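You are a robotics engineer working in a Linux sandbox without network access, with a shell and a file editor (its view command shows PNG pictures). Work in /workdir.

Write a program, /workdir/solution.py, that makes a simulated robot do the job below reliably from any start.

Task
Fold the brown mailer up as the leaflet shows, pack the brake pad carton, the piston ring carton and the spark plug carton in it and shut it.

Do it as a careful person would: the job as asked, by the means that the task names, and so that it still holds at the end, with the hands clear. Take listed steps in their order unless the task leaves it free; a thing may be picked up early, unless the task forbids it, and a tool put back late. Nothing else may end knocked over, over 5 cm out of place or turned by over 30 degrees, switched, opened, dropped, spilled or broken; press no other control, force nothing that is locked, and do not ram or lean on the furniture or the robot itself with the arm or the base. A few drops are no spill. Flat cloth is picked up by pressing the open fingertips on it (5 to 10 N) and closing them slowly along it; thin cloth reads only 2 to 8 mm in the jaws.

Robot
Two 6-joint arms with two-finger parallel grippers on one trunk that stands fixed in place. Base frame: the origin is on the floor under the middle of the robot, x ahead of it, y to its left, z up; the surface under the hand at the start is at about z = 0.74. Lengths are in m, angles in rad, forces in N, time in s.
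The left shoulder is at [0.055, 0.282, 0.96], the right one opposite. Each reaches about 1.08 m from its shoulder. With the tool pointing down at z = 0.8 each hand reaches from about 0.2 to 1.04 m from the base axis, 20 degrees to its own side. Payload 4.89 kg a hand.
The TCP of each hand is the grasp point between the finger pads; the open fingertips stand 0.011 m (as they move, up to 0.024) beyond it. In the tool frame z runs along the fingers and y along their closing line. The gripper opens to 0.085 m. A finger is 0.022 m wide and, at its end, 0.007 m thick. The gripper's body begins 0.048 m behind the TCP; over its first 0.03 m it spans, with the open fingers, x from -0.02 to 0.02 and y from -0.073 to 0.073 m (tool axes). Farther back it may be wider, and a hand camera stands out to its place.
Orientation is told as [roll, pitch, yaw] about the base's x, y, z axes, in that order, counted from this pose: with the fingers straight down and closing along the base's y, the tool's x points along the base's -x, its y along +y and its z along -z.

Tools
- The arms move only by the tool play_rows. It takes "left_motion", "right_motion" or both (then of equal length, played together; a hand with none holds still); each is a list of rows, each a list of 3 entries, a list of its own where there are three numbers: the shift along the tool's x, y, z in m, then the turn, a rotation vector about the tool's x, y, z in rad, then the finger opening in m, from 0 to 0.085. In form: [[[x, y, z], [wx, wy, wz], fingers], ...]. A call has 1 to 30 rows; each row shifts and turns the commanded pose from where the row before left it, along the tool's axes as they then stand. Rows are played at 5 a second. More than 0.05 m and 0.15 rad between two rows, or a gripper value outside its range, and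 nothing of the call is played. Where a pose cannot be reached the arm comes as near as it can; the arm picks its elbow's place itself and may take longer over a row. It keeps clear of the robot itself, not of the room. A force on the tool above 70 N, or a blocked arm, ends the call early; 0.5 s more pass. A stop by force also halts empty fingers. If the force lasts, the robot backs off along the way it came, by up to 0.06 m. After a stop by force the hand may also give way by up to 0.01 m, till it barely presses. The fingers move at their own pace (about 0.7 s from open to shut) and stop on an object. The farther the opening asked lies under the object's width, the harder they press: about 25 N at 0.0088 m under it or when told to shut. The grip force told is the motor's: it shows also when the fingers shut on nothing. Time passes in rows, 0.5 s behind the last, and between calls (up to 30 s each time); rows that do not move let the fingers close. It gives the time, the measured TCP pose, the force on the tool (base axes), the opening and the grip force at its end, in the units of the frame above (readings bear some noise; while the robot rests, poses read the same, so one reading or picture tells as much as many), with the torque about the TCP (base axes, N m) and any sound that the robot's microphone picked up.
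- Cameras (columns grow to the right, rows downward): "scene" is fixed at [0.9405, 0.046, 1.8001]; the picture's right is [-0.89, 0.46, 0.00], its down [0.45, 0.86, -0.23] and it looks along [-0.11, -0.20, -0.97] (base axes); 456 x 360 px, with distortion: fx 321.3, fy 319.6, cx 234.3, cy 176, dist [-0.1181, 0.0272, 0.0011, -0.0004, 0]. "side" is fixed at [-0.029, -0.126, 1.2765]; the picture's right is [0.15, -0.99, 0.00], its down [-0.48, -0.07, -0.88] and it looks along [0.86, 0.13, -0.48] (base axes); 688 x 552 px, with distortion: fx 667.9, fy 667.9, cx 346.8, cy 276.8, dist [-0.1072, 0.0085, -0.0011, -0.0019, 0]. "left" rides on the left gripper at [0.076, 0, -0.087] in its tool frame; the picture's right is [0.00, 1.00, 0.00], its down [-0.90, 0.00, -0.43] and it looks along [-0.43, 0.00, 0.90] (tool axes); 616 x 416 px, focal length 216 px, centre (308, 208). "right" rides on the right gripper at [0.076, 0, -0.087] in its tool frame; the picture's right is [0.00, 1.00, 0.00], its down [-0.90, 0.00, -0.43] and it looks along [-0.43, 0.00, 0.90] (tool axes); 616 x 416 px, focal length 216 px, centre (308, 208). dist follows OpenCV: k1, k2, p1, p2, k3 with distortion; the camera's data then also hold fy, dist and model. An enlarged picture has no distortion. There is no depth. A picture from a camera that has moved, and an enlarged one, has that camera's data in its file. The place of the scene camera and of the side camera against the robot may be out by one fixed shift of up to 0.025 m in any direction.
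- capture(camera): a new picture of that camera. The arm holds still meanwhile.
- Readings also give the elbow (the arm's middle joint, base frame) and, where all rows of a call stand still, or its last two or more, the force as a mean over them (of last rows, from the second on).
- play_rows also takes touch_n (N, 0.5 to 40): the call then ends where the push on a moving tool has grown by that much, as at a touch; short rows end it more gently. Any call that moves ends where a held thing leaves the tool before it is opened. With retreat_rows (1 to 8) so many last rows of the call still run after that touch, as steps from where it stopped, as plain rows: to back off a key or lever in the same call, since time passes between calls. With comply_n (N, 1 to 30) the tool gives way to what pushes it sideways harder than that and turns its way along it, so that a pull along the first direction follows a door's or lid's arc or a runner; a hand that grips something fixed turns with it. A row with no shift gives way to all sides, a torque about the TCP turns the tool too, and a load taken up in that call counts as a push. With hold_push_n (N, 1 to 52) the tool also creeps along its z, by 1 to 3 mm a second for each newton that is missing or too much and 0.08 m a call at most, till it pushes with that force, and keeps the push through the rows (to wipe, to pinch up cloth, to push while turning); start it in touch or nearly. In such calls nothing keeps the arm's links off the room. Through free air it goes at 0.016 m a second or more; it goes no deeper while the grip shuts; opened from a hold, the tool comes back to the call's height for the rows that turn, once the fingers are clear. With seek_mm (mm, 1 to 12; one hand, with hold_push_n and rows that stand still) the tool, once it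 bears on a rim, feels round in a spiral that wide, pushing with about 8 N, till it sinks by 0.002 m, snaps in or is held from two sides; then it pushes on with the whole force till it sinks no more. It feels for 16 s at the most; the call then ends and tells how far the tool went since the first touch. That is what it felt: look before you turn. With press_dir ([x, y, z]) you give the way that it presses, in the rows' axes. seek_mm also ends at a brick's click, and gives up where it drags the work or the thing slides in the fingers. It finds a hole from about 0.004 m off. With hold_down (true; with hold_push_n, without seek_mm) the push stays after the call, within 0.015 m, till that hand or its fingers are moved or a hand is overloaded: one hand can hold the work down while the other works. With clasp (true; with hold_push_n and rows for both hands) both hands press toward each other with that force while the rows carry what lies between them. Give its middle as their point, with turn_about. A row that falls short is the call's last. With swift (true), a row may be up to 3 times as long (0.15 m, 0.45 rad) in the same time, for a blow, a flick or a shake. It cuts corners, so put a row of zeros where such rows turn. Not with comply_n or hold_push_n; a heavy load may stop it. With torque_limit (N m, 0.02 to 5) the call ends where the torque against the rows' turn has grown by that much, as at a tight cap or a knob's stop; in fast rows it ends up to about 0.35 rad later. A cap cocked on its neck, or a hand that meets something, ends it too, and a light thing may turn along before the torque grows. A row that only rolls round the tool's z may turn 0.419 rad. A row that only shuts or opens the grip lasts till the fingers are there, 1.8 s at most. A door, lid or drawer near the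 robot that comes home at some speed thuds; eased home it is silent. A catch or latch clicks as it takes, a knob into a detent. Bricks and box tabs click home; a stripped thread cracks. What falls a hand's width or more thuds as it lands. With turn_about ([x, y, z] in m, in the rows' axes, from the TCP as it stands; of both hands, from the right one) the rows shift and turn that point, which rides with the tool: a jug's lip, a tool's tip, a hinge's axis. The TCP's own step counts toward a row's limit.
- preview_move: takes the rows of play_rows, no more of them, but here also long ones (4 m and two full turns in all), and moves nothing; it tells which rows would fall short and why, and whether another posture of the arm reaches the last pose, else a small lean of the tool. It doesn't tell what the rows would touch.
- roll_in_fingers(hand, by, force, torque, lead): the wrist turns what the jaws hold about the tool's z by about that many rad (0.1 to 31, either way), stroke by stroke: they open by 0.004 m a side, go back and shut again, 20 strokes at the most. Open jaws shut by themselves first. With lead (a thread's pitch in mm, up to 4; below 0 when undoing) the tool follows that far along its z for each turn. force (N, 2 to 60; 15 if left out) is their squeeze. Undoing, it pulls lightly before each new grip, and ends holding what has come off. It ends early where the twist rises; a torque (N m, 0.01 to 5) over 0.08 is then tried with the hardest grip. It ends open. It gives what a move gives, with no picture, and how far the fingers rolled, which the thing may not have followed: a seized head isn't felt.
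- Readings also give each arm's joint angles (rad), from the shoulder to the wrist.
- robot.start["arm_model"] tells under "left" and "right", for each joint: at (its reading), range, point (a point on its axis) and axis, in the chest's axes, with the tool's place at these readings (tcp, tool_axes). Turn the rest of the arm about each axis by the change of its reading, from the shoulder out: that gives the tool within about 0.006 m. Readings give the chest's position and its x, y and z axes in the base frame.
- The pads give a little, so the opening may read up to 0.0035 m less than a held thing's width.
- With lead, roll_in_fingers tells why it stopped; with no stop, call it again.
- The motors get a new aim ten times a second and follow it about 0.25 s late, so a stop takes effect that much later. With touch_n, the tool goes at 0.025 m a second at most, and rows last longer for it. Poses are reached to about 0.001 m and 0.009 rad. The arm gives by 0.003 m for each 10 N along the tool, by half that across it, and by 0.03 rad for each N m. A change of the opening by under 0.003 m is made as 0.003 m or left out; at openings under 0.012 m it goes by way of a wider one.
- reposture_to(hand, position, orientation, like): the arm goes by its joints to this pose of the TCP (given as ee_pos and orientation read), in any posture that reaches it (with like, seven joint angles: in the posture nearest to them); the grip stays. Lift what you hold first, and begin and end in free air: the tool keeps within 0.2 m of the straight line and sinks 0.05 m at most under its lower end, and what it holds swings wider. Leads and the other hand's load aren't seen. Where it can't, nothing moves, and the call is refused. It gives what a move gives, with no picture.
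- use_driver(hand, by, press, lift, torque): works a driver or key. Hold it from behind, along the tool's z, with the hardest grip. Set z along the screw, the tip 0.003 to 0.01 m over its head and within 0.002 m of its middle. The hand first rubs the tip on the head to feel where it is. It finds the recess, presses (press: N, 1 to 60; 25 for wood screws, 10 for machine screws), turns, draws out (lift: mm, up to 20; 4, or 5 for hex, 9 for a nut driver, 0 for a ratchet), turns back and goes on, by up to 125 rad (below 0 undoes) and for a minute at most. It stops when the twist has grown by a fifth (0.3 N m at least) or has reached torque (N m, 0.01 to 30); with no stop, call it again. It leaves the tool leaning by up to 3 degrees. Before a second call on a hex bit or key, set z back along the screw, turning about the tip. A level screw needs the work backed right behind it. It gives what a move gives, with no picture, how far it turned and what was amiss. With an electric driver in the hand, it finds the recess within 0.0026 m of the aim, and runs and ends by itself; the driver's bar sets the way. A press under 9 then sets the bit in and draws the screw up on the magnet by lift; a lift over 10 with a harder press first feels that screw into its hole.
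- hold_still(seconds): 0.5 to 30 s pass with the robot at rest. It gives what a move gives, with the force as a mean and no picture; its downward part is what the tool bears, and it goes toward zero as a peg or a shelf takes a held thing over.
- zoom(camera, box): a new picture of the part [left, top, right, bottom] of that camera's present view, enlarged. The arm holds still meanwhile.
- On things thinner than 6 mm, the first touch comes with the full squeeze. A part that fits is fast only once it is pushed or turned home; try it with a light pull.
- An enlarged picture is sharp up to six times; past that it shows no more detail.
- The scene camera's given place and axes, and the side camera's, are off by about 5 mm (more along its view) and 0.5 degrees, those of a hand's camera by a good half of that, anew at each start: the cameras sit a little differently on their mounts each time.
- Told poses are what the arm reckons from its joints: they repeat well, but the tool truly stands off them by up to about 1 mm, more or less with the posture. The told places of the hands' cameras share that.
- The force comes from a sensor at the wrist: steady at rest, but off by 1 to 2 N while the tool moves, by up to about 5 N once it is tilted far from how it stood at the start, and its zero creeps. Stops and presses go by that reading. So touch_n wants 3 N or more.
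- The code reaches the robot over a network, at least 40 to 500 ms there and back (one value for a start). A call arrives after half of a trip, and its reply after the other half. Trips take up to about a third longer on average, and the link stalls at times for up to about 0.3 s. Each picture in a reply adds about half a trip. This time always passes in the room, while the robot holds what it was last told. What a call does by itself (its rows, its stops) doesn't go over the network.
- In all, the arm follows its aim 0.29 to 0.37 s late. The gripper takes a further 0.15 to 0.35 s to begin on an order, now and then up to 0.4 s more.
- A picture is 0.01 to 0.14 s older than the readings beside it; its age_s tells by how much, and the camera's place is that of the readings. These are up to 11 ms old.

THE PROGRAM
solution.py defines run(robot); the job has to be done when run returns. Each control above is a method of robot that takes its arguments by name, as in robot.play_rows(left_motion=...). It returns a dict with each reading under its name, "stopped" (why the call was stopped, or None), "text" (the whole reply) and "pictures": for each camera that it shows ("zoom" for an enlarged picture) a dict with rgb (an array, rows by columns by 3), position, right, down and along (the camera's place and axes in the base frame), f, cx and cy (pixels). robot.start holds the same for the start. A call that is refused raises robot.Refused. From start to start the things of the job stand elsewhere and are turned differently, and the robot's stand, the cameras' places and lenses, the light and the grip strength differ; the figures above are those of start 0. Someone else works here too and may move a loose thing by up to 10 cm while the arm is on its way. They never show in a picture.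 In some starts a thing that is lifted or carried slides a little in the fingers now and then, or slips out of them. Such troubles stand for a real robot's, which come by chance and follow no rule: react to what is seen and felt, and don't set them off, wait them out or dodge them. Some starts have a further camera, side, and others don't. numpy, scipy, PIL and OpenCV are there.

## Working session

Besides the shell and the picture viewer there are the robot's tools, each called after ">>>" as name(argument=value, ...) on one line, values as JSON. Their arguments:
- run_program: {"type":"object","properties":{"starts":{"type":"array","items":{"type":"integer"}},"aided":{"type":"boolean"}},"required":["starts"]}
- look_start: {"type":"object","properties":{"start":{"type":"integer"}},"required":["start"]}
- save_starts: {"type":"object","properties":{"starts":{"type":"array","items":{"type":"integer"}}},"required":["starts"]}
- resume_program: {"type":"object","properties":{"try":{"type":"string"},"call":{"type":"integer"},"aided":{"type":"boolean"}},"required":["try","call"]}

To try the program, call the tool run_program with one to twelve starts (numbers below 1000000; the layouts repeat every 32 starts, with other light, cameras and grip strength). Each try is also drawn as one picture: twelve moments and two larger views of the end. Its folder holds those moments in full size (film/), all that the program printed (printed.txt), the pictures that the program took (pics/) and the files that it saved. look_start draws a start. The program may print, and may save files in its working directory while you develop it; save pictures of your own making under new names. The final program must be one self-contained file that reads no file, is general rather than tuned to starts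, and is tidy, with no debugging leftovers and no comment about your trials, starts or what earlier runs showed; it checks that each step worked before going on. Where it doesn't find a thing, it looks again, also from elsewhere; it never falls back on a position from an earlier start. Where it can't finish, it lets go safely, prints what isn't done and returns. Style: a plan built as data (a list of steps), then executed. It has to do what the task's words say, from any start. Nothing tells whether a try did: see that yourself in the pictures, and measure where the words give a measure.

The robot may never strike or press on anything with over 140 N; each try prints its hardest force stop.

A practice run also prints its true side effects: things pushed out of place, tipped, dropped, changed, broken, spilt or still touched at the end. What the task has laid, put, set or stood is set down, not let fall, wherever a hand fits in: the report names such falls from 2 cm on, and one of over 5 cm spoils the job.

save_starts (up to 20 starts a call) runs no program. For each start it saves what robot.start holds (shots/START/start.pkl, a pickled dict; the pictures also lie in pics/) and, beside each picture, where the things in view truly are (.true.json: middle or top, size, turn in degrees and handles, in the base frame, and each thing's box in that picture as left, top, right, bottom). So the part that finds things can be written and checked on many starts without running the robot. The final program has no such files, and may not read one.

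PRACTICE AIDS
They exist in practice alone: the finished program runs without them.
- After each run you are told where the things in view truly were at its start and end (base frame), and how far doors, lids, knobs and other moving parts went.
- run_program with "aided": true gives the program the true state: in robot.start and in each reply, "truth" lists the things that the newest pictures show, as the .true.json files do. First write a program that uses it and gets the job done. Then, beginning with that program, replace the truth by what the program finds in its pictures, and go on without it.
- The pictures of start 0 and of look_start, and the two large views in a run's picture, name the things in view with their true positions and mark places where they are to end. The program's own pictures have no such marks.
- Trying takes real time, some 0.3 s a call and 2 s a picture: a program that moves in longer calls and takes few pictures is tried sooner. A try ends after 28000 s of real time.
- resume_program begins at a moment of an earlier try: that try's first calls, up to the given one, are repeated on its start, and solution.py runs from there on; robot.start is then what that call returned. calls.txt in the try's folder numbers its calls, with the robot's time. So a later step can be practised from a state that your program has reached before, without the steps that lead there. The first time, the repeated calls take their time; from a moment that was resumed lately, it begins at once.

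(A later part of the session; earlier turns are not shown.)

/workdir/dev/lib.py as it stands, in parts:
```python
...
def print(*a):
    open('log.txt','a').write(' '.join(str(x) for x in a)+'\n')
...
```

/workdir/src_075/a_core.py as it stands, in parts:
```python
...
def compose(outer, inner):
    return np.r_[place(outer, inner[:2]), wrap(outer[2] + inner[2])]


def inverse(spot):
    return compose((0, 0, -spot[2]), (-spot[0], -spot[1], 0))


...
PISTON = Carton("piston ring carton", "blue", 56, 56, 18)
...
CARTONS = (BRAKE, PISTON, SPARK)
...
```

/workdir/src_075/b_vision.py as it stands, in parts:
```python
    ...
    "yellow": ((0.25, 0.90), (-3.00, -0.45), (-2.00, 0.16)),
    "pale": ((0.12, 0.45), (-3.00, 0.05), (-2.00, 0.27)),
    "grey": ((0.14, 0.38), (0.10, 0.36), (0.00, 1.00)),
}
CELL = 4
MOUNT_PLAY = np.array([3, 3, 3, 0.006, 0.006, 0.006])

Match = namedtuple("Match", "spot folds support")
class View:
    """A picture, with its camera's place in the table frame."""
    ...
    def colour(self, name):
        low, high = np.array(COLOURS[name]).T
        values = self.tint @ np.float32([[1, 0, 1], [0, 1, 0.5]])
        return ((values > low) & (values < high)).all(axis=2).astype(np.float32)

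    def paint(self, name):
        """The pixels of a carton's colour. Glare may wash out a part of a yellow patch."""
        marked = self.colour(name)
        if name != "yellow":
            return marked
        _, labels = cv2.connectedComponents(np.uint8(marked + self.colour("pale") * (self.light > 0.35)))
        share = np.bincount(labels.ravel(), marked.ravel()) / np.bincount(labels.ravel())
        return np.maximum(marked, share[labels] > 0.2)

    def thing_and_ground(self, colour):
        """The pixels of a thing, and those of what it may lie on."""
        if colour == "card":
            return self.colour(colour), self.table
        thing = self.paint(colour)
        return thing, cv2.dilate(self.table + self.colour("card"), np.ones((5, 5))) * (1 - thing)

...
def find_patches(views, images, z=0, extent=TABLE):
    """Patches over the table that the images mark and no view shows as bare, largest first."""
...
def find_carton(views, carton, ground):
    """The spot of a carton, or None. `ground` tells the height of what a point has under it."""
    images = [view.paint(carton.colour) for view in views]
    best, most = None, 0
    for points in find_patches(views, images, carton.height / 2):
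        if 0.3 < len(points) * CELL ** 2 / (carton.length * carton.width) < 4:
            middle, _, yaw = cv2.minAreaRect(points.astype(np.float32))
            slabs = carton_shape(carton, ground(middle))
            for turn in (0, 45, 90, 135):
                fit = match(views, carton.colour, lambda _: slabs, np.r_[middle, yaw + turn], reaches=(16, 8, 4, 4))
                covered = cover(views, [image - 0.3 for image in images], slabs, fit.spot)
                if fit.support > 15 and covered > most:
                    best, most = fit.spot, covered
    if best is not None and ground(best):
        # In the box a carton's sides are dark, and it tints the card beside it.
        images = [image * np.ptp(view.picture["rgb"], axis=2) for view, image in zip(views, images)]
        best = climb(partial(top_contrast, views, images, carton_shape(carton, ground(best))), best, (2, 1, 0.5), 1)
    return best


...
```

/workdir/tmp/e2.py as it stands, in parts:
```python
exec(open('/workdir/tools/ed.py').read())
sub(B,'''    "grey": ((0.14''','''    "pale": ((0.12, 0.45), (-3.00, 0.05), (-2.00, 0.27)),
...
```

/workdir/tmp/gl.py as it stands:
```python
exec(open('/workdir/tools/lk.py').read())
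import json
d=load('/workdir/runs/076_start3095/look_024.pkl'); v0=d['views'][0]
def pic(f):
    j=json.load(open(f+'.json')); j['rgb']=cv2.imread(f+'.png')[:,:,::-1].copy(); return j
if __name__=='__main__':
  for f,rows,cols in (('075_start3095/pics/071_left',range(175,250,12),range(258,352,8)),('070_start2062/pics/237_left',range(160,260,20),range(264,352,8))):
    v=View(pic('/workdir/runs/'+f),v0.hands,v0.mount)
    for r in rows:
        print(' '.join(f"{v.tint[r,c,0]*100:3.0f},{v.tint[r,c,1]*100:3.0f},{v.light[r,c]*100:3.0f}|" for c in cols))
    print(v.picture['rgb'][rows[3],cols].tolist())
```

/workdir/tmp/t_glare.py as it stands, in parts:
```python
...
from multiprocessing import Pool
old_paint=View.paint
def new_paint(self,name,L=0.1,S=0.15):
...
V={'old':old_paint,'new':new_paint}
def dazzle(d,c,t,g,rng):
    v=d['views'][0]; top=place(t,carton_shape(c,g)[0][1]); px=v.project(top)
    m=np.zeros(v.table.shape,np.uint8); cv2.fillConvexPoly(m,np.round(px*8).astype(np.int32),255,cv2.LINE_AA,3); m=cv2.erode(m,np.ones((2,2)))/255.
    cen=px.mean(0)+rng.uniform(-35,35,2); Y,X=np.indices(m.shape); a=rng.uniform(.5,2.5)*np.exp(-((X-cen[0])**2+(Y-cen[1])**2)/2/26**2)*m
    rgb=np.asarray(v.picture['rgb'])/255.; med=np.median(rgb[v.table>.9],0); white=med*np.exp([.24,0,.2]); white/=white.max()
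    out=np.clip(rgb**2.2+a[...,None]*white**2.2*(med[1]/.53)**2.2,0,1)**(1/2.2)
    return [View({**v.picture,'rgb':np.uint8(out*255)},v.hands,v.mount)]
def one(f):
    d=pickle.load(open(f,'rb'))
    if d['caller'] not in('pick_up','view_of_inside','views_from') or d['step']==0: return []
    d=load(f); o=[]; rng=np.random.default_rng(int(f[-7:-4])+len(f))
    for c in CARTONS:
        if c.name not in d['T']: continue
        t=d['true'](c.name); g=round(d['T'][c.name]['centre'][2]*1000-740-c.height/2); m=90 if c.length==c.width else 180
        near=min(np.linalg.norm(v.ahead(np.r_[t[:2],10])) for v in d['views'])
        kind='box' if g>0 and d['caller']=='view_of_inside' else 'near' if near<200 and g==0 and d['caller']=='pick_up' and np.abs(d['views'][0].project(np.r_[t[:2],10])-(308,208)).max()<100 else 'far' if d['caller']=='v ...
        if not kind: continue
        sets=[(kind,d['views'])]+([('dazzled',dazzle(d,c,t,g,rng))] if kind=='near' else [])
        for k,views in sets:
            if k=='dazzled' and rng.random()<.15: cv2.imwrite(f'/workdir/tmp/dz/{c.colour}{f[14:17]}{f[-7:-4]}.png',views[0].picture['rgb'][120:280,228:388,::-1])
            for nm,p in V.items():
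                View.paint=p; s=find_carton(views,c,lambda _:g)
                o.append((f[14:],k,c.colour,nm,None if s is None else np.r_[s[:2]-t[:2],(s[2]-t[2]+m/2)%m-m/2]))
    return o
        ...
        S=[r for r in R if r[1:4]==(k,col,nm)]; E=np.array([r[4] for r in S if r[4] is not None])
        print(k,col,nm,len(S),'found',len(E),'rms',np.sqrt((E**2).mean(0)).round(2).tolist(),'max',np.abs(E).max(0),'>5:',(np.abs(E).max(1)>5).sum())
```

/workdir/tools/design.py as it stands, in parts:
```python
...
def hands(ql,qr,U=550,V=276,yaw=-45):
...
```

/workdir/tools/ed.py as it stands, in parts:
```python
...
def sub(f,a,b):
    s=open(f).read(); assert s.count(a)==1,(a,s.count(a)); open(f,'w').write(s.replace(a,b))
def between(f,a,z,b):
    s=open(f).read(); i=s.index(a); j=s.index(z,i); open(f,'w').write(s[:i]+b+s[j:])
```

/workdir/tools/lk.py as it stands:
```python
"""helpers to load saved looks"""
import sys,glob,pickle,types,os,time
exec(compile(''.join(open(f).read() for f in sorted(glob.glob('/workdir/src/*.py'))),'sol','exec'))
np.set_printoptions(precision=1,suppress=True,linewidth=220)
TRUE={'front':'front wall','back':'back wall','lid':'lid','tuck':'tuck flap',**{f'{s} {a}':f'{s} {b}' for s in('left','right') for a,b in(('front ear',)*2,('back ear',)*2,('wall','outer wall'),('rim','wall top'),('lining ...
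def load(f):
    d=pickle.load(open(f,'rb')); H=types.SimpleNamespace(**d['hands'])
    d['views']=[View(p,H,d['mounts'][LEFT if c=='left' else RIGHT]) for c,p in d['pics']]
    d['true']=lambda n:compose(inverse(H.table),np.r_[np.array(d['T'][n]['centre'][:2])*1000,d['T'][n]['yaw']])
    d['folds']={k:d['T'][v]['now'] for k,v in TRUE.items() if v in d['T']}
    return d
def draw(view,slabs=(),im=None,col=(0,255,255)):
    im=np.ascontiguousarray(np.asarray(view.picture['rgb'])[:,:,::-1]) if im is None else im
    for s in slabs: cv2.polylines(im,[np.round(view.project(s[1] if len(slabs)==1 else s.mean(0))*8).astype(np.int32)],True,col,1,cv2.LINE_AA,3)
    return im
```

```bash
cd /workdir && cat tmp/t_glare.txt; python3 - <<'E'
import glob,random
from PIL import Image
fs=sorted(glob.glob('/workdir/tmp/dz/*.png'))[:32]
W=Image.new('RGB',(160*8,160*((len(fs)+7)//8)))
for i,f in enumerate(fs): W.paste(Image.open(f),(160*(i%8),160*(i//8)))
W.save('/workdir/tmp/s2.png')
E
```

```text
near red old 91 found 91 rms [0.83, 1.18, 0.28] max [1.9 2.9 0.7] >5: 0
near red new 91 found 91 rms [0.82, 1.17, 0.29] max [1.9 2.9 0.8] >5: 0
near blue old 76 found 76 rms [0.77, 1.08, 0.33] max [2.2 2.9 0.9] >5: 0
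near blue new 76 found 76 rms [0.78, 1.07, 0.33] max [2.2 2.9 0.9] >5: 0
near yellow old 55 found 55 rms [0.67, 0.68, 0.49] max [1.6 1.6 0.9] >5: 0
near yellow new 55 found 55 rms [0.7, 0.7, 0.46] max [1.7 1.6 0.9] >5: 0
dazzled red old 91 found 86 rms [6.94, 6.89, 27.36] max [23.9 41.2 90. ] >5: 14
dazzled red new 91 found 90 rms [0.78, 1.05, 0.35] max [1.7 2.8 0.9] >5: 0
dazzled blue old 76 found 55 rms [1.37, 2.08, 0.58] max [ 8.3 12.9  3. ] >5: 1
dazzled blue new 76 found 72 rms [0.72, 1.05, 0.42] max [1.9 2.8 1. ] >5: 0
dazzled yellow old 55 found 32 rms [12.73, 10.61, 0.6] max [41.2 58.2  1.6] >5: 5
dazzled yellow new 55 found 23 rms [10.17, 8.78, 0.53] max [44.1 41.9  1.4] >5: 2
box red old 110 found 110 rms [0.81, 1.02, 0.45] max [2.  2.5 1.4] >5: 0
box red new 110 found 110 rms [0.81, 1.02, 0.45] max [2.  2.5 1.4] >5: 0
box blue old 178 found 178 rms [0.97, 1.22, 0.48] max [2.8 3.4 1.4] >5: 0
box blue new 178 found 178 rms [0.97, 1.22, 0.49] max [2.8 3.4 1.4] >5: 0
box yellow old 33 found 33 rms [0.65, 0.74, 0.5] max [2.2 1.7 1. ] >5: 0
box yellow new 33 found 33 rms [0.69, 0.76, 0.46] max [2.2 1.7 1. ] >5: 0
far red old 547 found 476 rms [7.97, 5.72, 34.3] max [23.2 25.5 89.9] >5: 79
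far red new 547 found 477 rms [8.13, 5.8, 34.87] max [23.2 25.5 89.9] >5: 87
far blue old 547 found 374 rms [1.39, 1.43, 0.72] max [8.2 3.8 4. ] >5: 7
far blue new 547 found 374 rms [1.54, 1.47, 0.73] max [8.8 3.8 4.2] >5: 8
far yellow old 547 found 424 rms [6.86, 5.74, 9.41] max [59.4 37.6 83.3] >5: 16
far yellow new 547 found 425 rms [7.46, 6.33, 12.04] max [52.3 35.  83.5] >5: 18
```

View /workdir/tmp/s2.png

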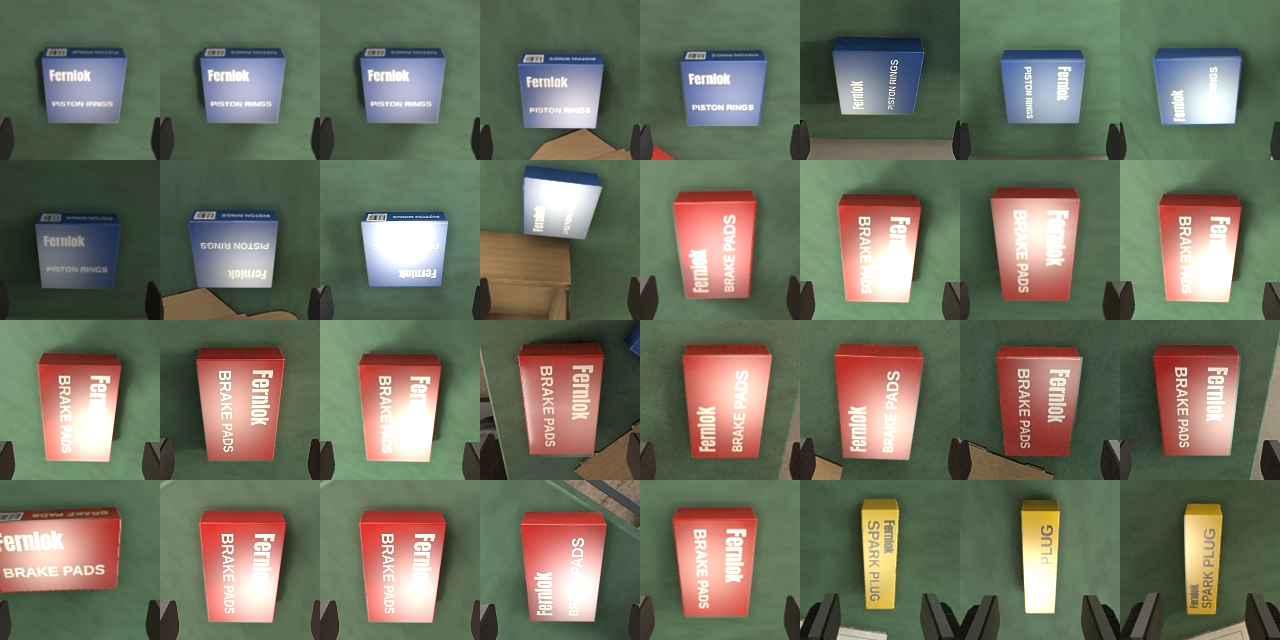

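```bash
cd /workdir && cat tools/ed.py && python3 - <<'E'
exec(open('/workdir/tools/ed.py').read())
sub(B,'''    "pale": ((0.12, 0.45), (-3.00, 0.05), (-2.00, 0.27)),
''','')
s=open(B).read(); a=s.index('    def paint(self, name):'); b=s.index('    def thing_and_ground')
s=s[:a]+'''    def paint(self, name):
        """The pixels of a carton's colour, with the parts of its patches that glare has washed out."""
        marked = self.colour(name)
        known = self.table + self.colour("card") * (self.light < CL) + sum(self.colour(each.colour) for each in CARTONS)
        grown = np.uint8((self.light > 0.1) & (known < 0.5) | (marked > 0))
        _, labels = cv2.connectedComponents(cv2.morphologyEx(grown, cv2.MORPH_OPEN, np.ones((3, 3))))
        share = np.bincount(labels.ravel(), marked.ravel()) / np.bincount(labels.ravel())
        return np.maximum(marked, share[labels] > SH)

'''+s[b:]
s=s.replace('[image - 0.3 for image in images], slabs, fit.spot)','gains, slabs, fit.spot)').replace('''    best, most = None, 0
''','''    gains = [image - 0.3 - KT * view.table for view, image in zip(views, images)]
    best, most = None, 0
''').replace('CELL = 4\n','CELL = 4\nCL, SH, KT = 0.45, 0.15, 2\n')
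open(B,'w').write(s)
E
python3 - <<'E'
s=open('/workdir/tmp/t_glare.py').read()
a=s.index('old_paint='); b=s.index('def dazzle')
s=s[:a]+"V={n:eval(n) for n in sys.argv[2:]}; KINDS=sys.argv[1].split(',')\n"+s[b:]
s=s.replace("View.paint=p; s=","globals().update(zip(('CL','SH','KT'),p)); s=")
s=s.replace("    d=load(f); o=[]","    if {'pick_up':'near','view_of_inside':'box','views_from':'far'}[d['caller']] not in KINDS: return []\n    d=load(f); o=[]")
s=s.replace("        print(k,col","        if S: print(k,col")
open('/workdir/tmp/t_glare.py','w').write(s)
E
export OMP_NUM_THREADS=1 OPENBLAS_NUM_THREADS=1; time python3 tmp/t_glare.py near .45,.15,2 .45,.08,2 .3,.08,2 .6,.08,2
```

```text
A,B,C,D=('/workdir/src/'+n+'.py' for n in('a_core','b_vision','c_plan','d_job'))
def sub(f,a,b):
    s=open(f).read(); assert s.count(a)==1,(a,s.count(a)); open(f,'w').write(s.replace(a,b))
def between(f,a,z,b):
    s=open(f).read(); i=s.index(a); j=s.index(z,i); open(f,'w').write(s[:i]+b+s[j:])
near red .45,.15,2 91 found 91 rms [0.82, 1.17, 0.29] max [1.9 2.9 0.8] >5: 0
near red .45,.08,2 91 found 91 rms [0.82, 1.17, 0.29] max [1.9 2.9 0.8] >5: 0
near red .3,.08,2 91 found 91 rms [2.74, 2.34, 13.27] max [17.8 13.9 89.5] >5: 2
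near red .6,.08,2 91 found 91 rms [0.82, 1.17, 0.29] max [1.9 2.9 0.8] >5: 0
near blue .45,.15,2 76 found 76 rms [0.78, 1.07, 0.33] max [2.2 2.9 0.9] >5: 0
near blue .45,.08,2 76 found 76 rms [0.78, 1.07, 0.33] max [2.2 2.9 0.9] >5: 0
near blue .3,.08,2 76 found 76 rms [0.78, 1.07, 0.33] max [2.2 2.9 0.9] >5: 0
near blue .6,.08,2 76 found 76 rms [0.78, 1.07, 0.33] max [2.2 2.9 0.9] >5: 0
near yellow .45,.15,2 55 found 55 rms [0.7, 0.69, 0.45] max [1.7 1.6 0.9] >5: 0
near yellow .45,.08,2 55 found 55 rms [0.7, 0.69, 0.45] max [1.7 1.6 0.9] >5: 0
near yellow .3,.08,2 55 found 55 rms [0.7, 0.69, 0.46] max [1.7 1.6 0.9] >5: 0
near yellow .6,.08,2 55 found 55 rms [0.7, 0.69, 0.45] max [1.7 1.6 0.9] >5: 0
dazzled red .45,.15,2 91 found 90 rms [0.78, 1.05, 0.35] max [1.7 2.8 0.9] >5: 0
dazzled red .45,.08,2 91 found 90 rms [0.78, 1.05, 0.35] max [1.7 2.8 0.9] >5: 0
dazzled red .3,.08,2 91 found 90 rms [2.73, 2.49, 13.4] max [17.6 15.6 89.9] >5: 2
dazzled red .6,.08,2 91 found 90 rms [0.78, 1.05, 0.35] max [1.7 2.8 0.9] >5: 0
dazzled blue .45,.15,2 76 found 72 rms [0.72, 1.05, 0.42] max [1.9 2.8 1. ] >5: 0
dazzled blue .45,.08,2 76 found 76 rms [0.73, 1.05, 0.41] max [1.9 2.8 1. ] >5: 0
dazzled blue .3,.08,2 76 found 76 rms [0.73, 1.05, 0.41] max [1.9 2.8 1. ] >5: 0
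dazzled blue .6,.08,2 76 found 76 rms [0.73, 1.05, 0.41] max [1.9 2.8 1. ] >5: 0
dazzled yellow .45,.15,2 55 found 45 rms [0.76, 0.7, 0.52] max [1.6 1.5 1.2] >5: 0
dazzled yellow .45,.08,2 55 found 54 rms [0.74, 0.69, 0.48] max [1.6 1.5 1.2] >5: 0
dazzled yellow .3,.08,2 55 found 54 rms [0.72, 0.69, 0.44] max [1.6 1.5 1. ] >5: 0
dazzled yellow .6,.08,2 55 found 53 rms [0.78, 0.69, 0.52] max [1.6 1.4 1.4] >5: 0
real	4m29.808s
user	8m44.006s
sys	0m2.746s
```

```bash
cd /workdir && cat > tmp/cardlight.py <<'E'
exec(open('/workdir/tmp/gl.py').read().split("if __name__")[0])
out=[]
for dd in sorted(glob.glob('/workdir/runs/069_*')+glob.glob('/workdir/runs/070_*')+glob.glob('/workdir/runs/075_*')+glob.glob('/workdir/runs/068_*')+glob.glob('/workdir/runs/062_*')):
    o=[]
    for f in sorted(glob.glob(dd+'/pics/*t.json')):
        j=json.load(open(f))
        if j['position'][2]>.925 and int(os.path.basename(f)[:3])>12 or '/000' in f: continue
        v=View(pic(f[:-5]),v0.hands,v0.mount); m=cv2.erode(v.colour('card'),np.ones((7,7)))>0
        m[:, :120]=0; m[:,500:]=0; m[:60]=0
        if m.sum()>1500: o.append((np.percentile(v.light[m],97),f[14:]))
    out.append(max(o))
for x in sorted(out)[::-1][:14]: print(round(float(x[0]),2),x[1])
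print(np.median([x[0] for x in out]),len(out))
E
python3 tmp/cardlight.py
```

```text
0.77 075_start3089/pics/214_left.json
0.77 070_start2056/pics/225_left.json
0.75 069_start1045/pics/241_left.json
0.68 062_start33/pics/004_left.json
0.61 068_start63/pics/237_right.json
0.6 068_start54/pics/180_left.json
0.58 070_start2060/pics/004_left.json
0.57 070_start2049/pics/004_left.json
0.55 070_start2057/pics/240_left.json
0.55 069_start1044/pics/004_left.json
0.53 075_start3097/pics/003_left.json
0.53 069_start1048/pics/030_right.json
0.53 070_start2059/pics/225_left.json
0.51 062_start40/pics/004_left.json
0.42531407 50
```

```bash
cd /workdir && sed -i 's/o.append((np.percentile(v.light\[m\],97),f\[14:\]))/o.append((((v.light[m]>.45)\&(v.tint[m][:,0]<.4)).mean(),f[14:]))/' tmp/cardlight.py && python3 tmp/cardlight.py && python3 - <<'E'
exec(open('/workdir/tools/ed.py').read())
sub(B,'self.colour("card") * (self.light < CL)','self.colour("card") * ((self.light < 0.45) | (self.tint[..., 0] > CL))')
E
export OMP_NUM_THREADS=1 OPENBLAS_NUM_THREADS=1; time python3 tmp/t_glare.py near .4,.08,2 .36,.08,2 .44,.08,2
```

```text
0.96 068_start54/pics/180_left.json
0.88 075_start3089/pics/214_left.json
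0.48 070_start2057/pics/240_left.json
0.33 070_start2056/pics/227_left.json
0.28 070_start2059/pics/225_left.json
0.21 069_start1044/pics/229_left.json
0.18 069_start1045/pics/241_left.json
0.14 068_start63/pics/237_right.json
0.13 062_start33/pics/204_left.json
0.11 070_start2049/pics/004_left.json
0.09 070_start2060/pics/004_left.json
0.04 062_start40/pics/004_left.json
0.04 068_start50/pics/004_left.json
0.03 070_start2058/pics/233_right.json
0.0035912090748965427 50
near red .4,.08,2 91 found 91 rms [0.82, 1.17, 0.29] max [1.9 2.9 0.8] >5: 0
near red .36,.08,2 91 found 91 rms [0.82, 1.17, 0.29] max [1.9 2.9 0.8] >5: 0
near red .44,.08,2 91 found 91 rms [0.82, 1.17, 0.29] max [1.9 2.9 0.8] >5: 0
near blue .4,.08,2 76 found 76 rms [0.78, 1.07, 0.33] max [2.2 2.9 0.9] >5: 0
near blue .36,.08,2 76 found 76 rms [0.78, 1.07, 0.33] max [2.2 2.9 0.9] >5: 0
near blue .44,.08,2 76 found 76 rms [0.78, 1.07, 0.33] max [2.2 2.9 0.9] >5: 0
near yellow .4,.08,2 55 found 55 rms [0.7, 0.69, 0.45] max [1.7 1.6 0.9] >5: 0
near yellow .36,.08,2 55 found 55 rms [0.7, 0.69, 0.45] max [1.7 1.6 0.9] >5: 0
near yellow .44,.08,2 55 found 55 rms [0.7, 0.69, 0.45] max [1.7 1.6 0.9] >5: 0
dazzled red .4,.08,2 91 found 90 rms [0.78, 1.05, 0.35] max [1.7 2.8 0.9] >5: 0
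dazzled red .36,.08,2 91 found 90 rms [0.78, 1.05, 0.35] max [1.7 2.8 0.9] >5: 0
dazzled red .44,.08,2 91 found 90 rms [0.78, 1.05, 0.35] max [1.7 2.8 0.9] >5: 0
dazzled blue .4,.08,2 76 found 76 rms [0.73, 1.05, 0.41] max [1.9 2.8 1. ] >5: 0
dazzled blue .36,.08,2 76 found 76 rms [0.73, 1.05, 0.41] max [1.9 2.8 1. ] >5: 0
dazzled blue .44,.08,2 76 found 76 rms [0.73, 1.05, 0.41] max [1.9 2.8 1. ] >5: 0
dazzled yellow .4,.08,2 55 found 53 rms [0.74, 0.66, 0.48] max [1.6 1.5 1.2] >5: 0
dazzled yellow .36,.08,2 55 found 41 rms [0.76, 0.66, 0.48] max [1.6 1.5 1.2] >5: 0
dazzled yellow .44,.08,2 55 found 54 rms [0.74, 0.69, 0.48] max [1.6 1.5 1.2] >5: 0
real	3m37.107s
user	7m3.547s
sys	0m2.486s
```

```bash
cd /workdir && python3 - <<'E'
exec(open('/workdir/tools/ed.py').read())
sub(B,'self.colour("card") * ((self.light < 0.45) | (self.tint[..., 0] > CL))','self.colour("card") * (self.light < CL)')
between(B,'    images = [view.paint(carton.colour) for view in views]','        if 0.3 < len(points)','''    plain = [view.colour(carton.colour) for view in views]
    images = [view.paint(carton.colour) for view in views]
    gains = [(sure + likely) / 2 - 0.3 - KT * view.table for view, sure, likely in zip(views, plain, images)]
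    best, most = None, 0
    for points in find_patches(views, plain, carton.height / 2) + find_patches(views, images, carton.height / 2):
''')
E
sed -n '/^def find_carton/,/^def find_leaflet/p' src/b_vision.py
export OMP_NUM_THREADS=1 OPENBLAS_NUM_THREADS=1; time python3 tmp/t_glare.py near .1,.08,2 .3,.08,2 .45,.08,2
```

```text
def find_carton(views, carton, ground):
    """The spot of a carton, or None. `ground` tells the height of what a point has under it."""
    plain = [view.colour(carton.colour) for view in views]
    images = [view.paint(carton.colour) for view in views]
    gains = [(sure + likely) / 2 - 0.3 - KT * view.table for view, sure, likely in zip(views, plain, images)]
    best, most = None, 0
    for points in find_patches(views, plain, carton.height / 2) + find_patches(views, images, carton.height / 2):
        if 0.3 < len(points) * CELL ** 2 / (carton.length * carton.width) < 4:
            middle, _, yaw = cv2.minAreaRect(points.astype(np.float32))
            slabs = carton_shape(carton, ground(middle))
            for turn in (0, 45, 90, 135):
                fit = match(views, carton.colour, lambda _: slabs, np.r_[middle, yaw + turn], reaches=(16, 8, 4, 4))
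                covered = cover(views, gains, slabs, fit.spot)
                if fit.support > 15 and covered > most:
                    best, most = fit.spot, covered
    if best is not None and ground(best):
        # In the box a carton's sides are dark, and it tints the card beside it.
        images = [image * np.ptp(view.picture["rgb"], axis=2) for view, image in zip(views, images)]
        best = climb(partial(top_contrast, views, images, carton_shape(carton, ground(best))), best, (2, 1, 0.5), 1)
    return best


def find_leaflet(views):
near red .1,.08,2 91 found 91 rms [0.81, 1.18, 0.3] max [1.9 2.9 0.7] >5: 0
near red .3,.08,2 91 found 91 rms [0.82, 1.17, 0.29] max [1.9 2.9 0.8] >5: 0
near red .45,.08,2 91 found 91 rms [0.82, 1.17, 0.29] max [1.9 2.9 0.8] >5: 0
near blue .1,.08,2 76 found 76 rms [0.78, 1.07, 0.33] max [2.2 2.9 0.9] >5: 0
near blue .3,.08,2 76 found 76 rms [0.78, 1.07, 0.33] max [2.2 2.9 0.9] >5: 0
near blue .45,.08,2 76 found 76 rms [0.78, 1.07, 0.33] max [2.2 2.9 0.9] >5: 0
near yellow .1,.08,2 55 found 55 rms [0.69, 0.69, 0.45] max [1.7 1.6 0.9] >5: 0
near yellow .3,.08,2 55 found 55 rms [0.69, 0.69, 0.45] max [1.6 1.6 0.9] >5: 0
near yellow .45,.08,2 55 found 55 rms [0.69, 0.69, 0.45] max [1.6 1.6 0.9] >5: 0
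dazzled red .1,.08,2 91 found 89 rms [0.81, 1.42, 0.36] max [1.8 8.9 0.9] >5: 1
dazzled red .3,.08,2 91 found 91 rms [0.8, 1.41, 0.36] max [1.8 8.  0.9] >5: 1
dazzled red .45,.08,2 91 found 91 rms [0.8, 1.05, 0.35] max [1.8 2.8 0.9] >5: 0
dazzled blue .1,.08,2 76 found 76 rms [0.73, 1.05, 0.41] max [2.  2.8 1.1] >5: 0
dazzled blue .3,.08,2 76 found 76 rms [0.73, 1.05, 0.41] max [2.  2.8 1.1] >5: 0
dazzled blue .45,.08,2 76 found 76 rms [0.73, 1.05, 0.41] max [2.  2.8 1.1] >5: 0
dazzled yellow .1,.08,2 55 found 45 rms [0.7, 0.68, 0.4] max [1.6 1.5 0.9] >5: 0
dazzled yellow .3,.08,2 55 found 45 rms [0.73, 0.69, 0.41] max [1.6 1.5 0.9] >5: 0
dazzled yellow .45,.08,2 55 found 45 rms [0.75, 0.7, 0.43] max [1.6 1.5 0.9] >5: 0
real	6m33.889s
user	12m41.437s
sys	0m2.521s
```

```bash
cd /workdir && python3 - <<'E'
exec(open('/workdir/tools/ed.py').read())
sub(B,'CL, SH, KT = 0.45, 0.15, 2\n','')
between(B,'    def paint(self, name):','    def thing_and_ground','''    def paint(self, name):
        """The pixels of a carton's colour, with the parts of its patches that glare has washed out."""
        marked = self.colour(name)
        known = sum(self.colour(carton.colour) for carton in CARTONS) + self.colour("card") * (self.light < 0.45)
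        grown = np.uint8(marked + (self.light > 0.1) * (known + self.table < 0.5))
        _, labels = cv2.connectedComponents(cv2.morphologyEx(grown, cv2.MORPH_OPEN, np.ones((3, 3))))
        share = np.bincount(labels.ravel(), marked.ravel()) / np.bincount(labels.ravel())
        return np.maximum(marked, grown * (share[labels] > 0.08))

''')
sub(B,'(sure + likely) / 2 - 0.3 - KT * view.table','(sure + 2 * likely) / 3 - 0.3 - 2 * view.table')
E
cat > tmp/t_3095.py <<'E'
exec(open('/workdir/tmp/gl.py').read().split("if __name__")[0])
t=compose(inverse(v0.hands.table),(752,159,-146))
for k in (51,71,85,99,112):
    v=View(pic(f'/workdir/runs/075_start3095/pics/{k:03d}_left'),v0.hands,v0.mount); t0=time.time()
    s=find_carton([v],PISTON,lambda _:0); print(k,None if s is None else np.r_[s[:2]-t[:2],(s[2]-t[2]+45)%90-45],round(time.time()-t0,2))
E
export OMP_NUM_THREADS=1 OPENBLAS_NUM_THREADS=1; python3 tmp/t_3095.py; (time python3 tmp/t_glare.py near,box,far 0, ) > tmp/t_glare.txt 2>&1 &
sleep 1; cat tools/dry.py | head -120; cat tools/drymove.py tools/sweep.sh
```

```text
51 [-0.8  2.4  0.5] 0.69
71 [0.7 2.6 0.3] 0.39
85 [1.  3.  0.3] 0.38
99 [ 0.9  3.1 -0.1] 0.38
112 [0.9 2.7 0.3] 0.39
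"""dry run of src/*.py on true layouts. usage: dry.py START...   env ALL=1, STEPS=n"""
import sys,os,pickle,time,glob,types
sys.path[:0]=['/workdir/tools']
import fake as F
from scipy.spatial import cKDTree
exec(compile(''.join(open(f).read() for f in sorted(glob.glob('/workdir/src/*.py'))),'sol','exec'))
np.set_printoptions(precision=0,suppress=True,linewidth=200)
L=pickle.load(open('/workdir/tools/layouts.pkl','rb')); LOW=[]
def surface(slabs):
    P=[]
    for s in slabs:
        r=np.linspace(s[1],np.roll(s[1],1,0),25).reshape(-1,3); P.append(np.linspace(r,s[1].mean(0),8).reshape(-1,3))
    return np.vstack(P)
class Dry:
    class Refused(Exception): pass
    def __init__(s,st):
        s.start=pickle.load(open(f'/workdir/shots/{st}/start.pkl','rb')); s.t=s.n=0
        s.P={h:[np.array(s.start[h+'_ee_pos'])*1000,Rotation.from_euler('xyz',s.start[h+'_orientation']).as_matrix()@F.R0,85] for h in('left','right')}
    def play_rows(s,left_motion=None,right_motion=None,**kw):
        M={h:m for h,m in(('left',left_motion),('right',right_motion)) if m}; s.n+=1; W=dict(reach=999,q7=999,hands=999,fixed=999,mailer=999,carton=999); stop=None
        site=s.job.site; H=s.job.hands; T=lambda p:place(inverse(H.table),p[:,:3])-(0,0,740)
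        f=sys._getframe(1); names=[]
        while f:
            if f.f_code.co_name not in('move','move_both','hold_down','ease_off','<module>','perform','run','attempt','main'): names.append(f.f_code.co_name+':'+str(f.f_lineno))
            f=f.f_back
        mt=cKDTree(place(site.mailer,surface(mailer_shape(site.folds)))); ct=cKDTree(np.vstack([place(sp,surface(carton_shape(c))) for c,sp in site.cartons.items()]))
        for i in range(len(next(iter(M.values())))):
            s.t+=.2; C={}; G={}
            for side,h in HANDS.items():
                p,R,g=s.P[h]
                if h in M:
                    d,w,g=M[h][i]; assert np.linalg.norm(d)<=.05 and np.linalg.norm(w)<=.15 and 0<=g<=.085,(d,w,g)
                    p=p+R@np.array(d)*1000; R=R@Rotation.from_rotvec(w).as_matrix(); g=g*1000+H.squeeze[side]
                    z=(p+R[:,2]*F.tipoff(g))[2]-11*abs(R[2,0])
                    if 'touch_n' in kw and z<740: stop='touch'; p=p+(0,0,740-z)
                    s.P[h]=[p,R,g]
                m,q7,c=F.ik(h,p,R); C[h]=F.capp(c); G[h]=p+F.grip(g)[::3]@R.T
                if h in M:
                    g_=T(G[h])
                    for k,v in dict(reach=m,q7=175-abs(q7),fixed=min(site.clearance(g_).min(),(site.clearance(T(C[h]))-C[h][:,3]).min()),mailer=mt.query(g_,distance_upper_bound=40)[0].min(),carton=ct.query(g_,distance_upper_bound=40)[0].min()).items(): W[k]=min(W[k],v)
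                    if s.index in range(2,9): LOW.append(place(inverse(site.mailer),g_[g_[:,2]<34]))
            d=cKDTree(G['left']).query(G['right'],distance_upper_bound=60)[0].min()
            for a,b in(('left','right'),('right','left')): d=min(d,(cKDTree(G[a]).query(C[b][:,:3])[0]-C[b][:,3]).min())
            d=min(d,(cdist(C['left'][:,:3],C['right'][:,:3])-C['left'][:,None,3]-C['right'][None,:,3]).min()); W['hands']=min(W['hands'],d)
            if stop: break
        s.t+=.8; fn=names[0].split(':')[0]
        bad=W['reach']<15 or W['q7']<5 or W['hands']<20 or W['fixed']<14 or W['carton']<6 and fn not in('pick_up','set_down','pack','park','push','carry_in') and s.index<10 or W['mailer']<2.5 and fn in('stand_by','views_from')
        if bad or os.environ.get('ALL'): print(f'  #{s.n} t{s.t:.0f}','<'.join(names[:2]),*[f'{k} {v:.0f}' for k,v in W.items() if v<40])
        r=dict(s.start); r.update(text='click',stopped=stop,time=s.t)
        for h,(p,R,g) in s.P.items(): r[h+'_ee_pos']=list(p/1000); r[h+'_orientation']=list(Rotation.from_matrix(R@F.R0).as_euler('xyz')); r[h+'_finger_gap']=max(g,2)/1000
        return r
def main(st,layout=None):
    l=layout or L[st]; rob=Dry(st); job=rob.job=Job(rob); site=job.site
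    job.hands.table=l['table']; site.leaflet=l['leaflet']; site.mailer=l['spots']['brown mailer']; site.cartons={c:l['spots'][c.name] for c in CARTONS}
    true=dict(site.cartons); job.views=lambda *a:[]; job.see_mailer=lambda v,b=():site.folds.update(b)
    def sc(*a): true.update(site.cartons); site.cartons.update(true); return []
    job.see_cartons=sc; ps=job.push
    job.push=lambda side,c,st,x:(ps(side,c,st,x),site.cartons.update({c:compose(site.mailer,(x,3,-90))}))
    site.work=site.work_spot(); out=[]; t=time.time(); print(st,place((0,0,45),l['table'][:2]),site.mailer,'work',site.work[0])
    sl,pk,gr=job.slide,job.park,site.grasp
    job.slide=lambda h,sp:(out.append('S:'+''.join({63:'b',-63:'f',233:'t',122:'W'}[round(v[0][1])]+'*'*(v[2]>0) for v in h.values())+f'{sp[-1]}'),sl(h,sp))
    job.park=lambda c,r:(pk(c,r),out.append('P'+c.colour[0]))
    def g2(*a):
        g=gr(*a); t=f'{g.carton.colour}:{g.lean},{g.tilt},+{g.opening-g.carton.width}'
        if t not in out and (g.lean>8 or g.tilt or g.opening-g.carton.width<20): out.append(t)
        return g
    site.grasp=g2; rob.index=0
    job.views_from(LOOKOUTS[0]); job.views_of_blank()
    try:
        for rob.index,step in list(enumerate(PLAN))[1:int(os.environ.get('STEPS',99))]:
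            e=job.perform(step)
            if e: raise e
    except Trouble as e: print('  TROUBLE',e)
    print('   ',*out,'| calls',rob.n,'time',round(rob.t),'cpu',round(time.time()-t))
if __name__=='__main__':
    for a in sys.argv[1:]: main(int(a))
    if LOW: pickle.dump(np.vstack(LOW),open('/workdir/tmp/low.pkl','wb'))
"""drymove.py park|pack N START... : dry runs in which a carton is moved by up to 10 cm as the hand comes; prints what would touch"""
import sys,copy; sys.path[:0]=['/workdir/tools']
from dry import *
import dry
FOLDED={'back':89,'front':89,**{f'{h} {p}':90 for h in('left','right') for p in('front ear','back ear','wall','rim','lining')}}
class Sim(Dry):
    def play_rows(s,left_motion=None,right_motion=None,**kw):
        M={h:m for h,m in(('left',left_motion),('right',right_motion)) if m}; s.n+=1; W=dict(reach=999,q7=999,hands=999,fixed=999,mailer=999,carton=999); stop=None
        site=s.job.site; H=s.job.hands; T=lambda p:place(inverse(H.table),p[:,:3])-(0,0,740)
        f=sys._getframe(1)
        while f.f_code.co_name in('move','move_both'): f=f.f_back
        fn=f.f_code.co_name
        mt=cKDTree(place(site.mailer,surface(mailer_shape(site.folds)))) if site.raised() else None
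        oc=[place(sp,surface(carton_shape(c))) for c,sp in s.true.items() if c!=s.subject and not site.in_box(sp)]; ct=cKDTree(np.vstack(oc)) if oc else None
        for i in range(len(next(iter(M.values())))):
            s.t+=.2; C={}; G={}
            for side,h in HANDS.items():
                p,R,g=s.P[h]
                if h in M:
                    d,w,g=M[h][i]; p=p+R@np.array(d)*1000; R=R@Rotation.from_rotvec(w).as_matrix(); g=g*1000+H.squeeze[side]
                    z=(p+R[:,2]*F.tipoff(g))[2]-11*abs(R[2,0])
                    if 'touch_n' in kw and z<740: stop='touch'; p=p+(0,0,740-z)
                    s.P[h]=[p,R,g]
                m,q7,c=F.ik(h,p,R); C[h]=F.capp(c); G[h]=p+F.grip(g)[::3]@R.T
                if h in M:
                    g_=T(G[h])
                    if H.squeeze[side] and fn in('carry_in','park'):
                        c=s.subject; a=R[:,0]*(1,1,0); a/=np.linalg.norm(a); tip=p+R[:,2]*F.tipoff(g)-(0,0,5)
                        g_=np.vstack([g_,T(np.array([tip+a*u*c.length/2+R[:,1]*v*c.width/2 for u in np.linspace(-1,1,9) for v in(-1,0,1)]))])
                    for k,v in dict(reach=m,q7=175-abs(q7),fixed=min(site.clearance(g_).min(),(site.clearance(T(C[h]))-C[h][:,3]).min()),
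                                    mailer=min(mt.query(g_,distance_upper_bound=40)[0].min(),(mt.query(T(C[h]))[0]-C[h][:,3]).min()) if mt and fn not in('push','set_down') else 99,
                                    carton=ct.query(g_,distance_upper_bound=40)[0].min() if ct else 99).items(): W[k]=min(W[k],v)
            d=cKDTree(G['left']).query(G['right'],distance_upper_bound=60)[0].min()
            for a,b in(('left','right'),('right','left')): d=min(d,(cKDTree(G[a]).query(C[b][:,:3])[0]-C[b][:,3]).min())
            d=min(d,(cdist(C['left'][:,:3],C['right'][:,:3])-C['left'][:,None,3]-C['right'][None,:,3]).min()); W['hands']=min(W['hands'],d)
            if stop: break
        s.bad+=[f'{fn}:{f.f_lineno} {k} {W[k]:.0f}' for k,lim in dict(reach=0,q7=0,hands=15,fixed=0,mailer=3,carton=2).items() if W[k]<lim]
        r=dict(s.start); r.update(text='click',stopped=stop,time=s.t)
        for h,(p,R,g) in s.P.items(): r[h+'_ee_pos']=list(p/1000); r[h+'_orientation']=list(Rotation.from_matrix(R@F.R0).as_euler('xyz')); r[h+'_finger_gap']=max(g,2)/1000
        return r
def displaced(site,true,c,rng):
    M=place(site.mailer,surface(mailer_shape(site.folds))); M=M[M[:,2]<60][:,:2]
    O=np.vstack([M]+[place(sp,surface(carton_shape(o)))[:,:2] for o,sp in true.items() if o!=c])
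    for _ in range(200):
        a=rng.uniform(0,360); sp=true[c]+np.r_[rng.uniform(50,100)*np.r_[cos(a),sin(a)],rng.uniform(-15,15)]
        P=place(sp,rim_points(carton_shape(c)))*(1,1,0)
        if (P[:,:2]>15).all() and (P[:,:2]<TABLE-15).all() and site.clearance(P).min()>15 and cdist(P[:,:2],O).min()>15: return sp
    return true[c]
def make(st,rng,cartons=None):
    l=L[st]; rob=Sim(st); job=rob.job=Job(rob); site=job.site; rob.bad=[]; rob.subject=None; rob.move=None; rob.moved=''
    job.hands.table=l['table']; site.leaflet=l['leaflet']; site.mailer=l['spots']['brown mailer']; site.work=site.work_spot()
    true=rob.true=dict(cartons or {c:l['spots'][c.name] for c in CARTONS}); site.cartons=dict(true)
    job.views=lambda *a:[]
    def sm(v,b=()): site.folds.update(b); job.hands.frame=site.mailer
    job.see_mailer=sm
    def sc(v,cs=CARTONS):
        if rob.move is not None and rob.move in(rob.subject,'any') and sys._getframe(1).f_code.co_name=='pick_up':
            c=rob.subject; true[c]=displaced(site,true,c,rng); rob.move=None; rob.moved=f'{c.colour} -> {true[c]} rel {true[c][:2]-site.work[:2]}'
        site.cartons.update({c:true[c] for c in cs}); return []
    job.see_cartons=sc; pu,sd,ps=job.pick_up,job.set_down,job.push
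    def p2(c,*a): rob.subject=c; return pu(c,*a)
    def s2(g,sp,*a): sd(g,sp,*a); true[g.carton]=sp; rob.subject=None
    job.pick_up,job.set_down=p2,s2
    job.push=lambda side,c,st,x:true.update({c:compose(site.mailer,(x,3,-90))})
    job.views_from(LOOKOUTS[0]); job.views_of_blank(); rob.bad=[]
    return rob,job,site
def fold(rob,job,site):
    site.mailer=site.work+(0,3,0); b=list(rob.bad); job.stand_by(); rob.bad=b; site.folds=dict(FOLDED)
if __name__=='__main__':
    mode,N=sys.argv[1],int(sys.argv[2]); n=k=0
    for st in map(int,sys.argv[3:]):
        if mode=='pack':
            rob,job,site=make(st,None); job.perform(PLAN[1]); parked=dict(rob.true)
        for i in range(N):
            rng=np.random.default_rng([st,i])
            if mode=='pack':
                rob,job,site=make(st,rng,parked); fold(rob,job,site); c,depth=PLAN[9+i%3].arguments; rob.move=c
                e=job.perform(Step('',Job.carry_in,(c,depth,0),{}))
            else:
                rob,job,site=make(st,rng); rob.move='any' if i%2 else SPARK; e=job.perform(PLAN[1]); rob.move=None
                if not rob.moved: continue
                fold(rob,job,site)
                for step in PLAN[9:12]: e=e or job.perform(step)
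            n+=1
            if e or rob.bad: k+=1; print(st,i,rob.moved,'|',e or '',*rob.bad[:4],flush=True)
    print('flagged',k,'of',n)
#!/bin/bash
cd /workdir; export OMP_NUM_THREADS=1 OPENBLAS_NUM_THREADS=1
(python3 tools/drymove.py $1 $2 $(seq 0 15) > tmp/a.txt 2>&1 & python3 tools/drymove.py $1 $2 $(seq 16 31) > tmp/b.txt 2>&1; wait); cat tmp/a.txt tmp/b.txt | tr -s ' ' | sed 's/\. / /g; s/\.\]/]/g; s/\[ /[/g' > tmp/sweep_$1.txt
```

```bash
cd /workdir && sleep 420; cat tmp/t_glare.txt
```

```text
(no output)
```

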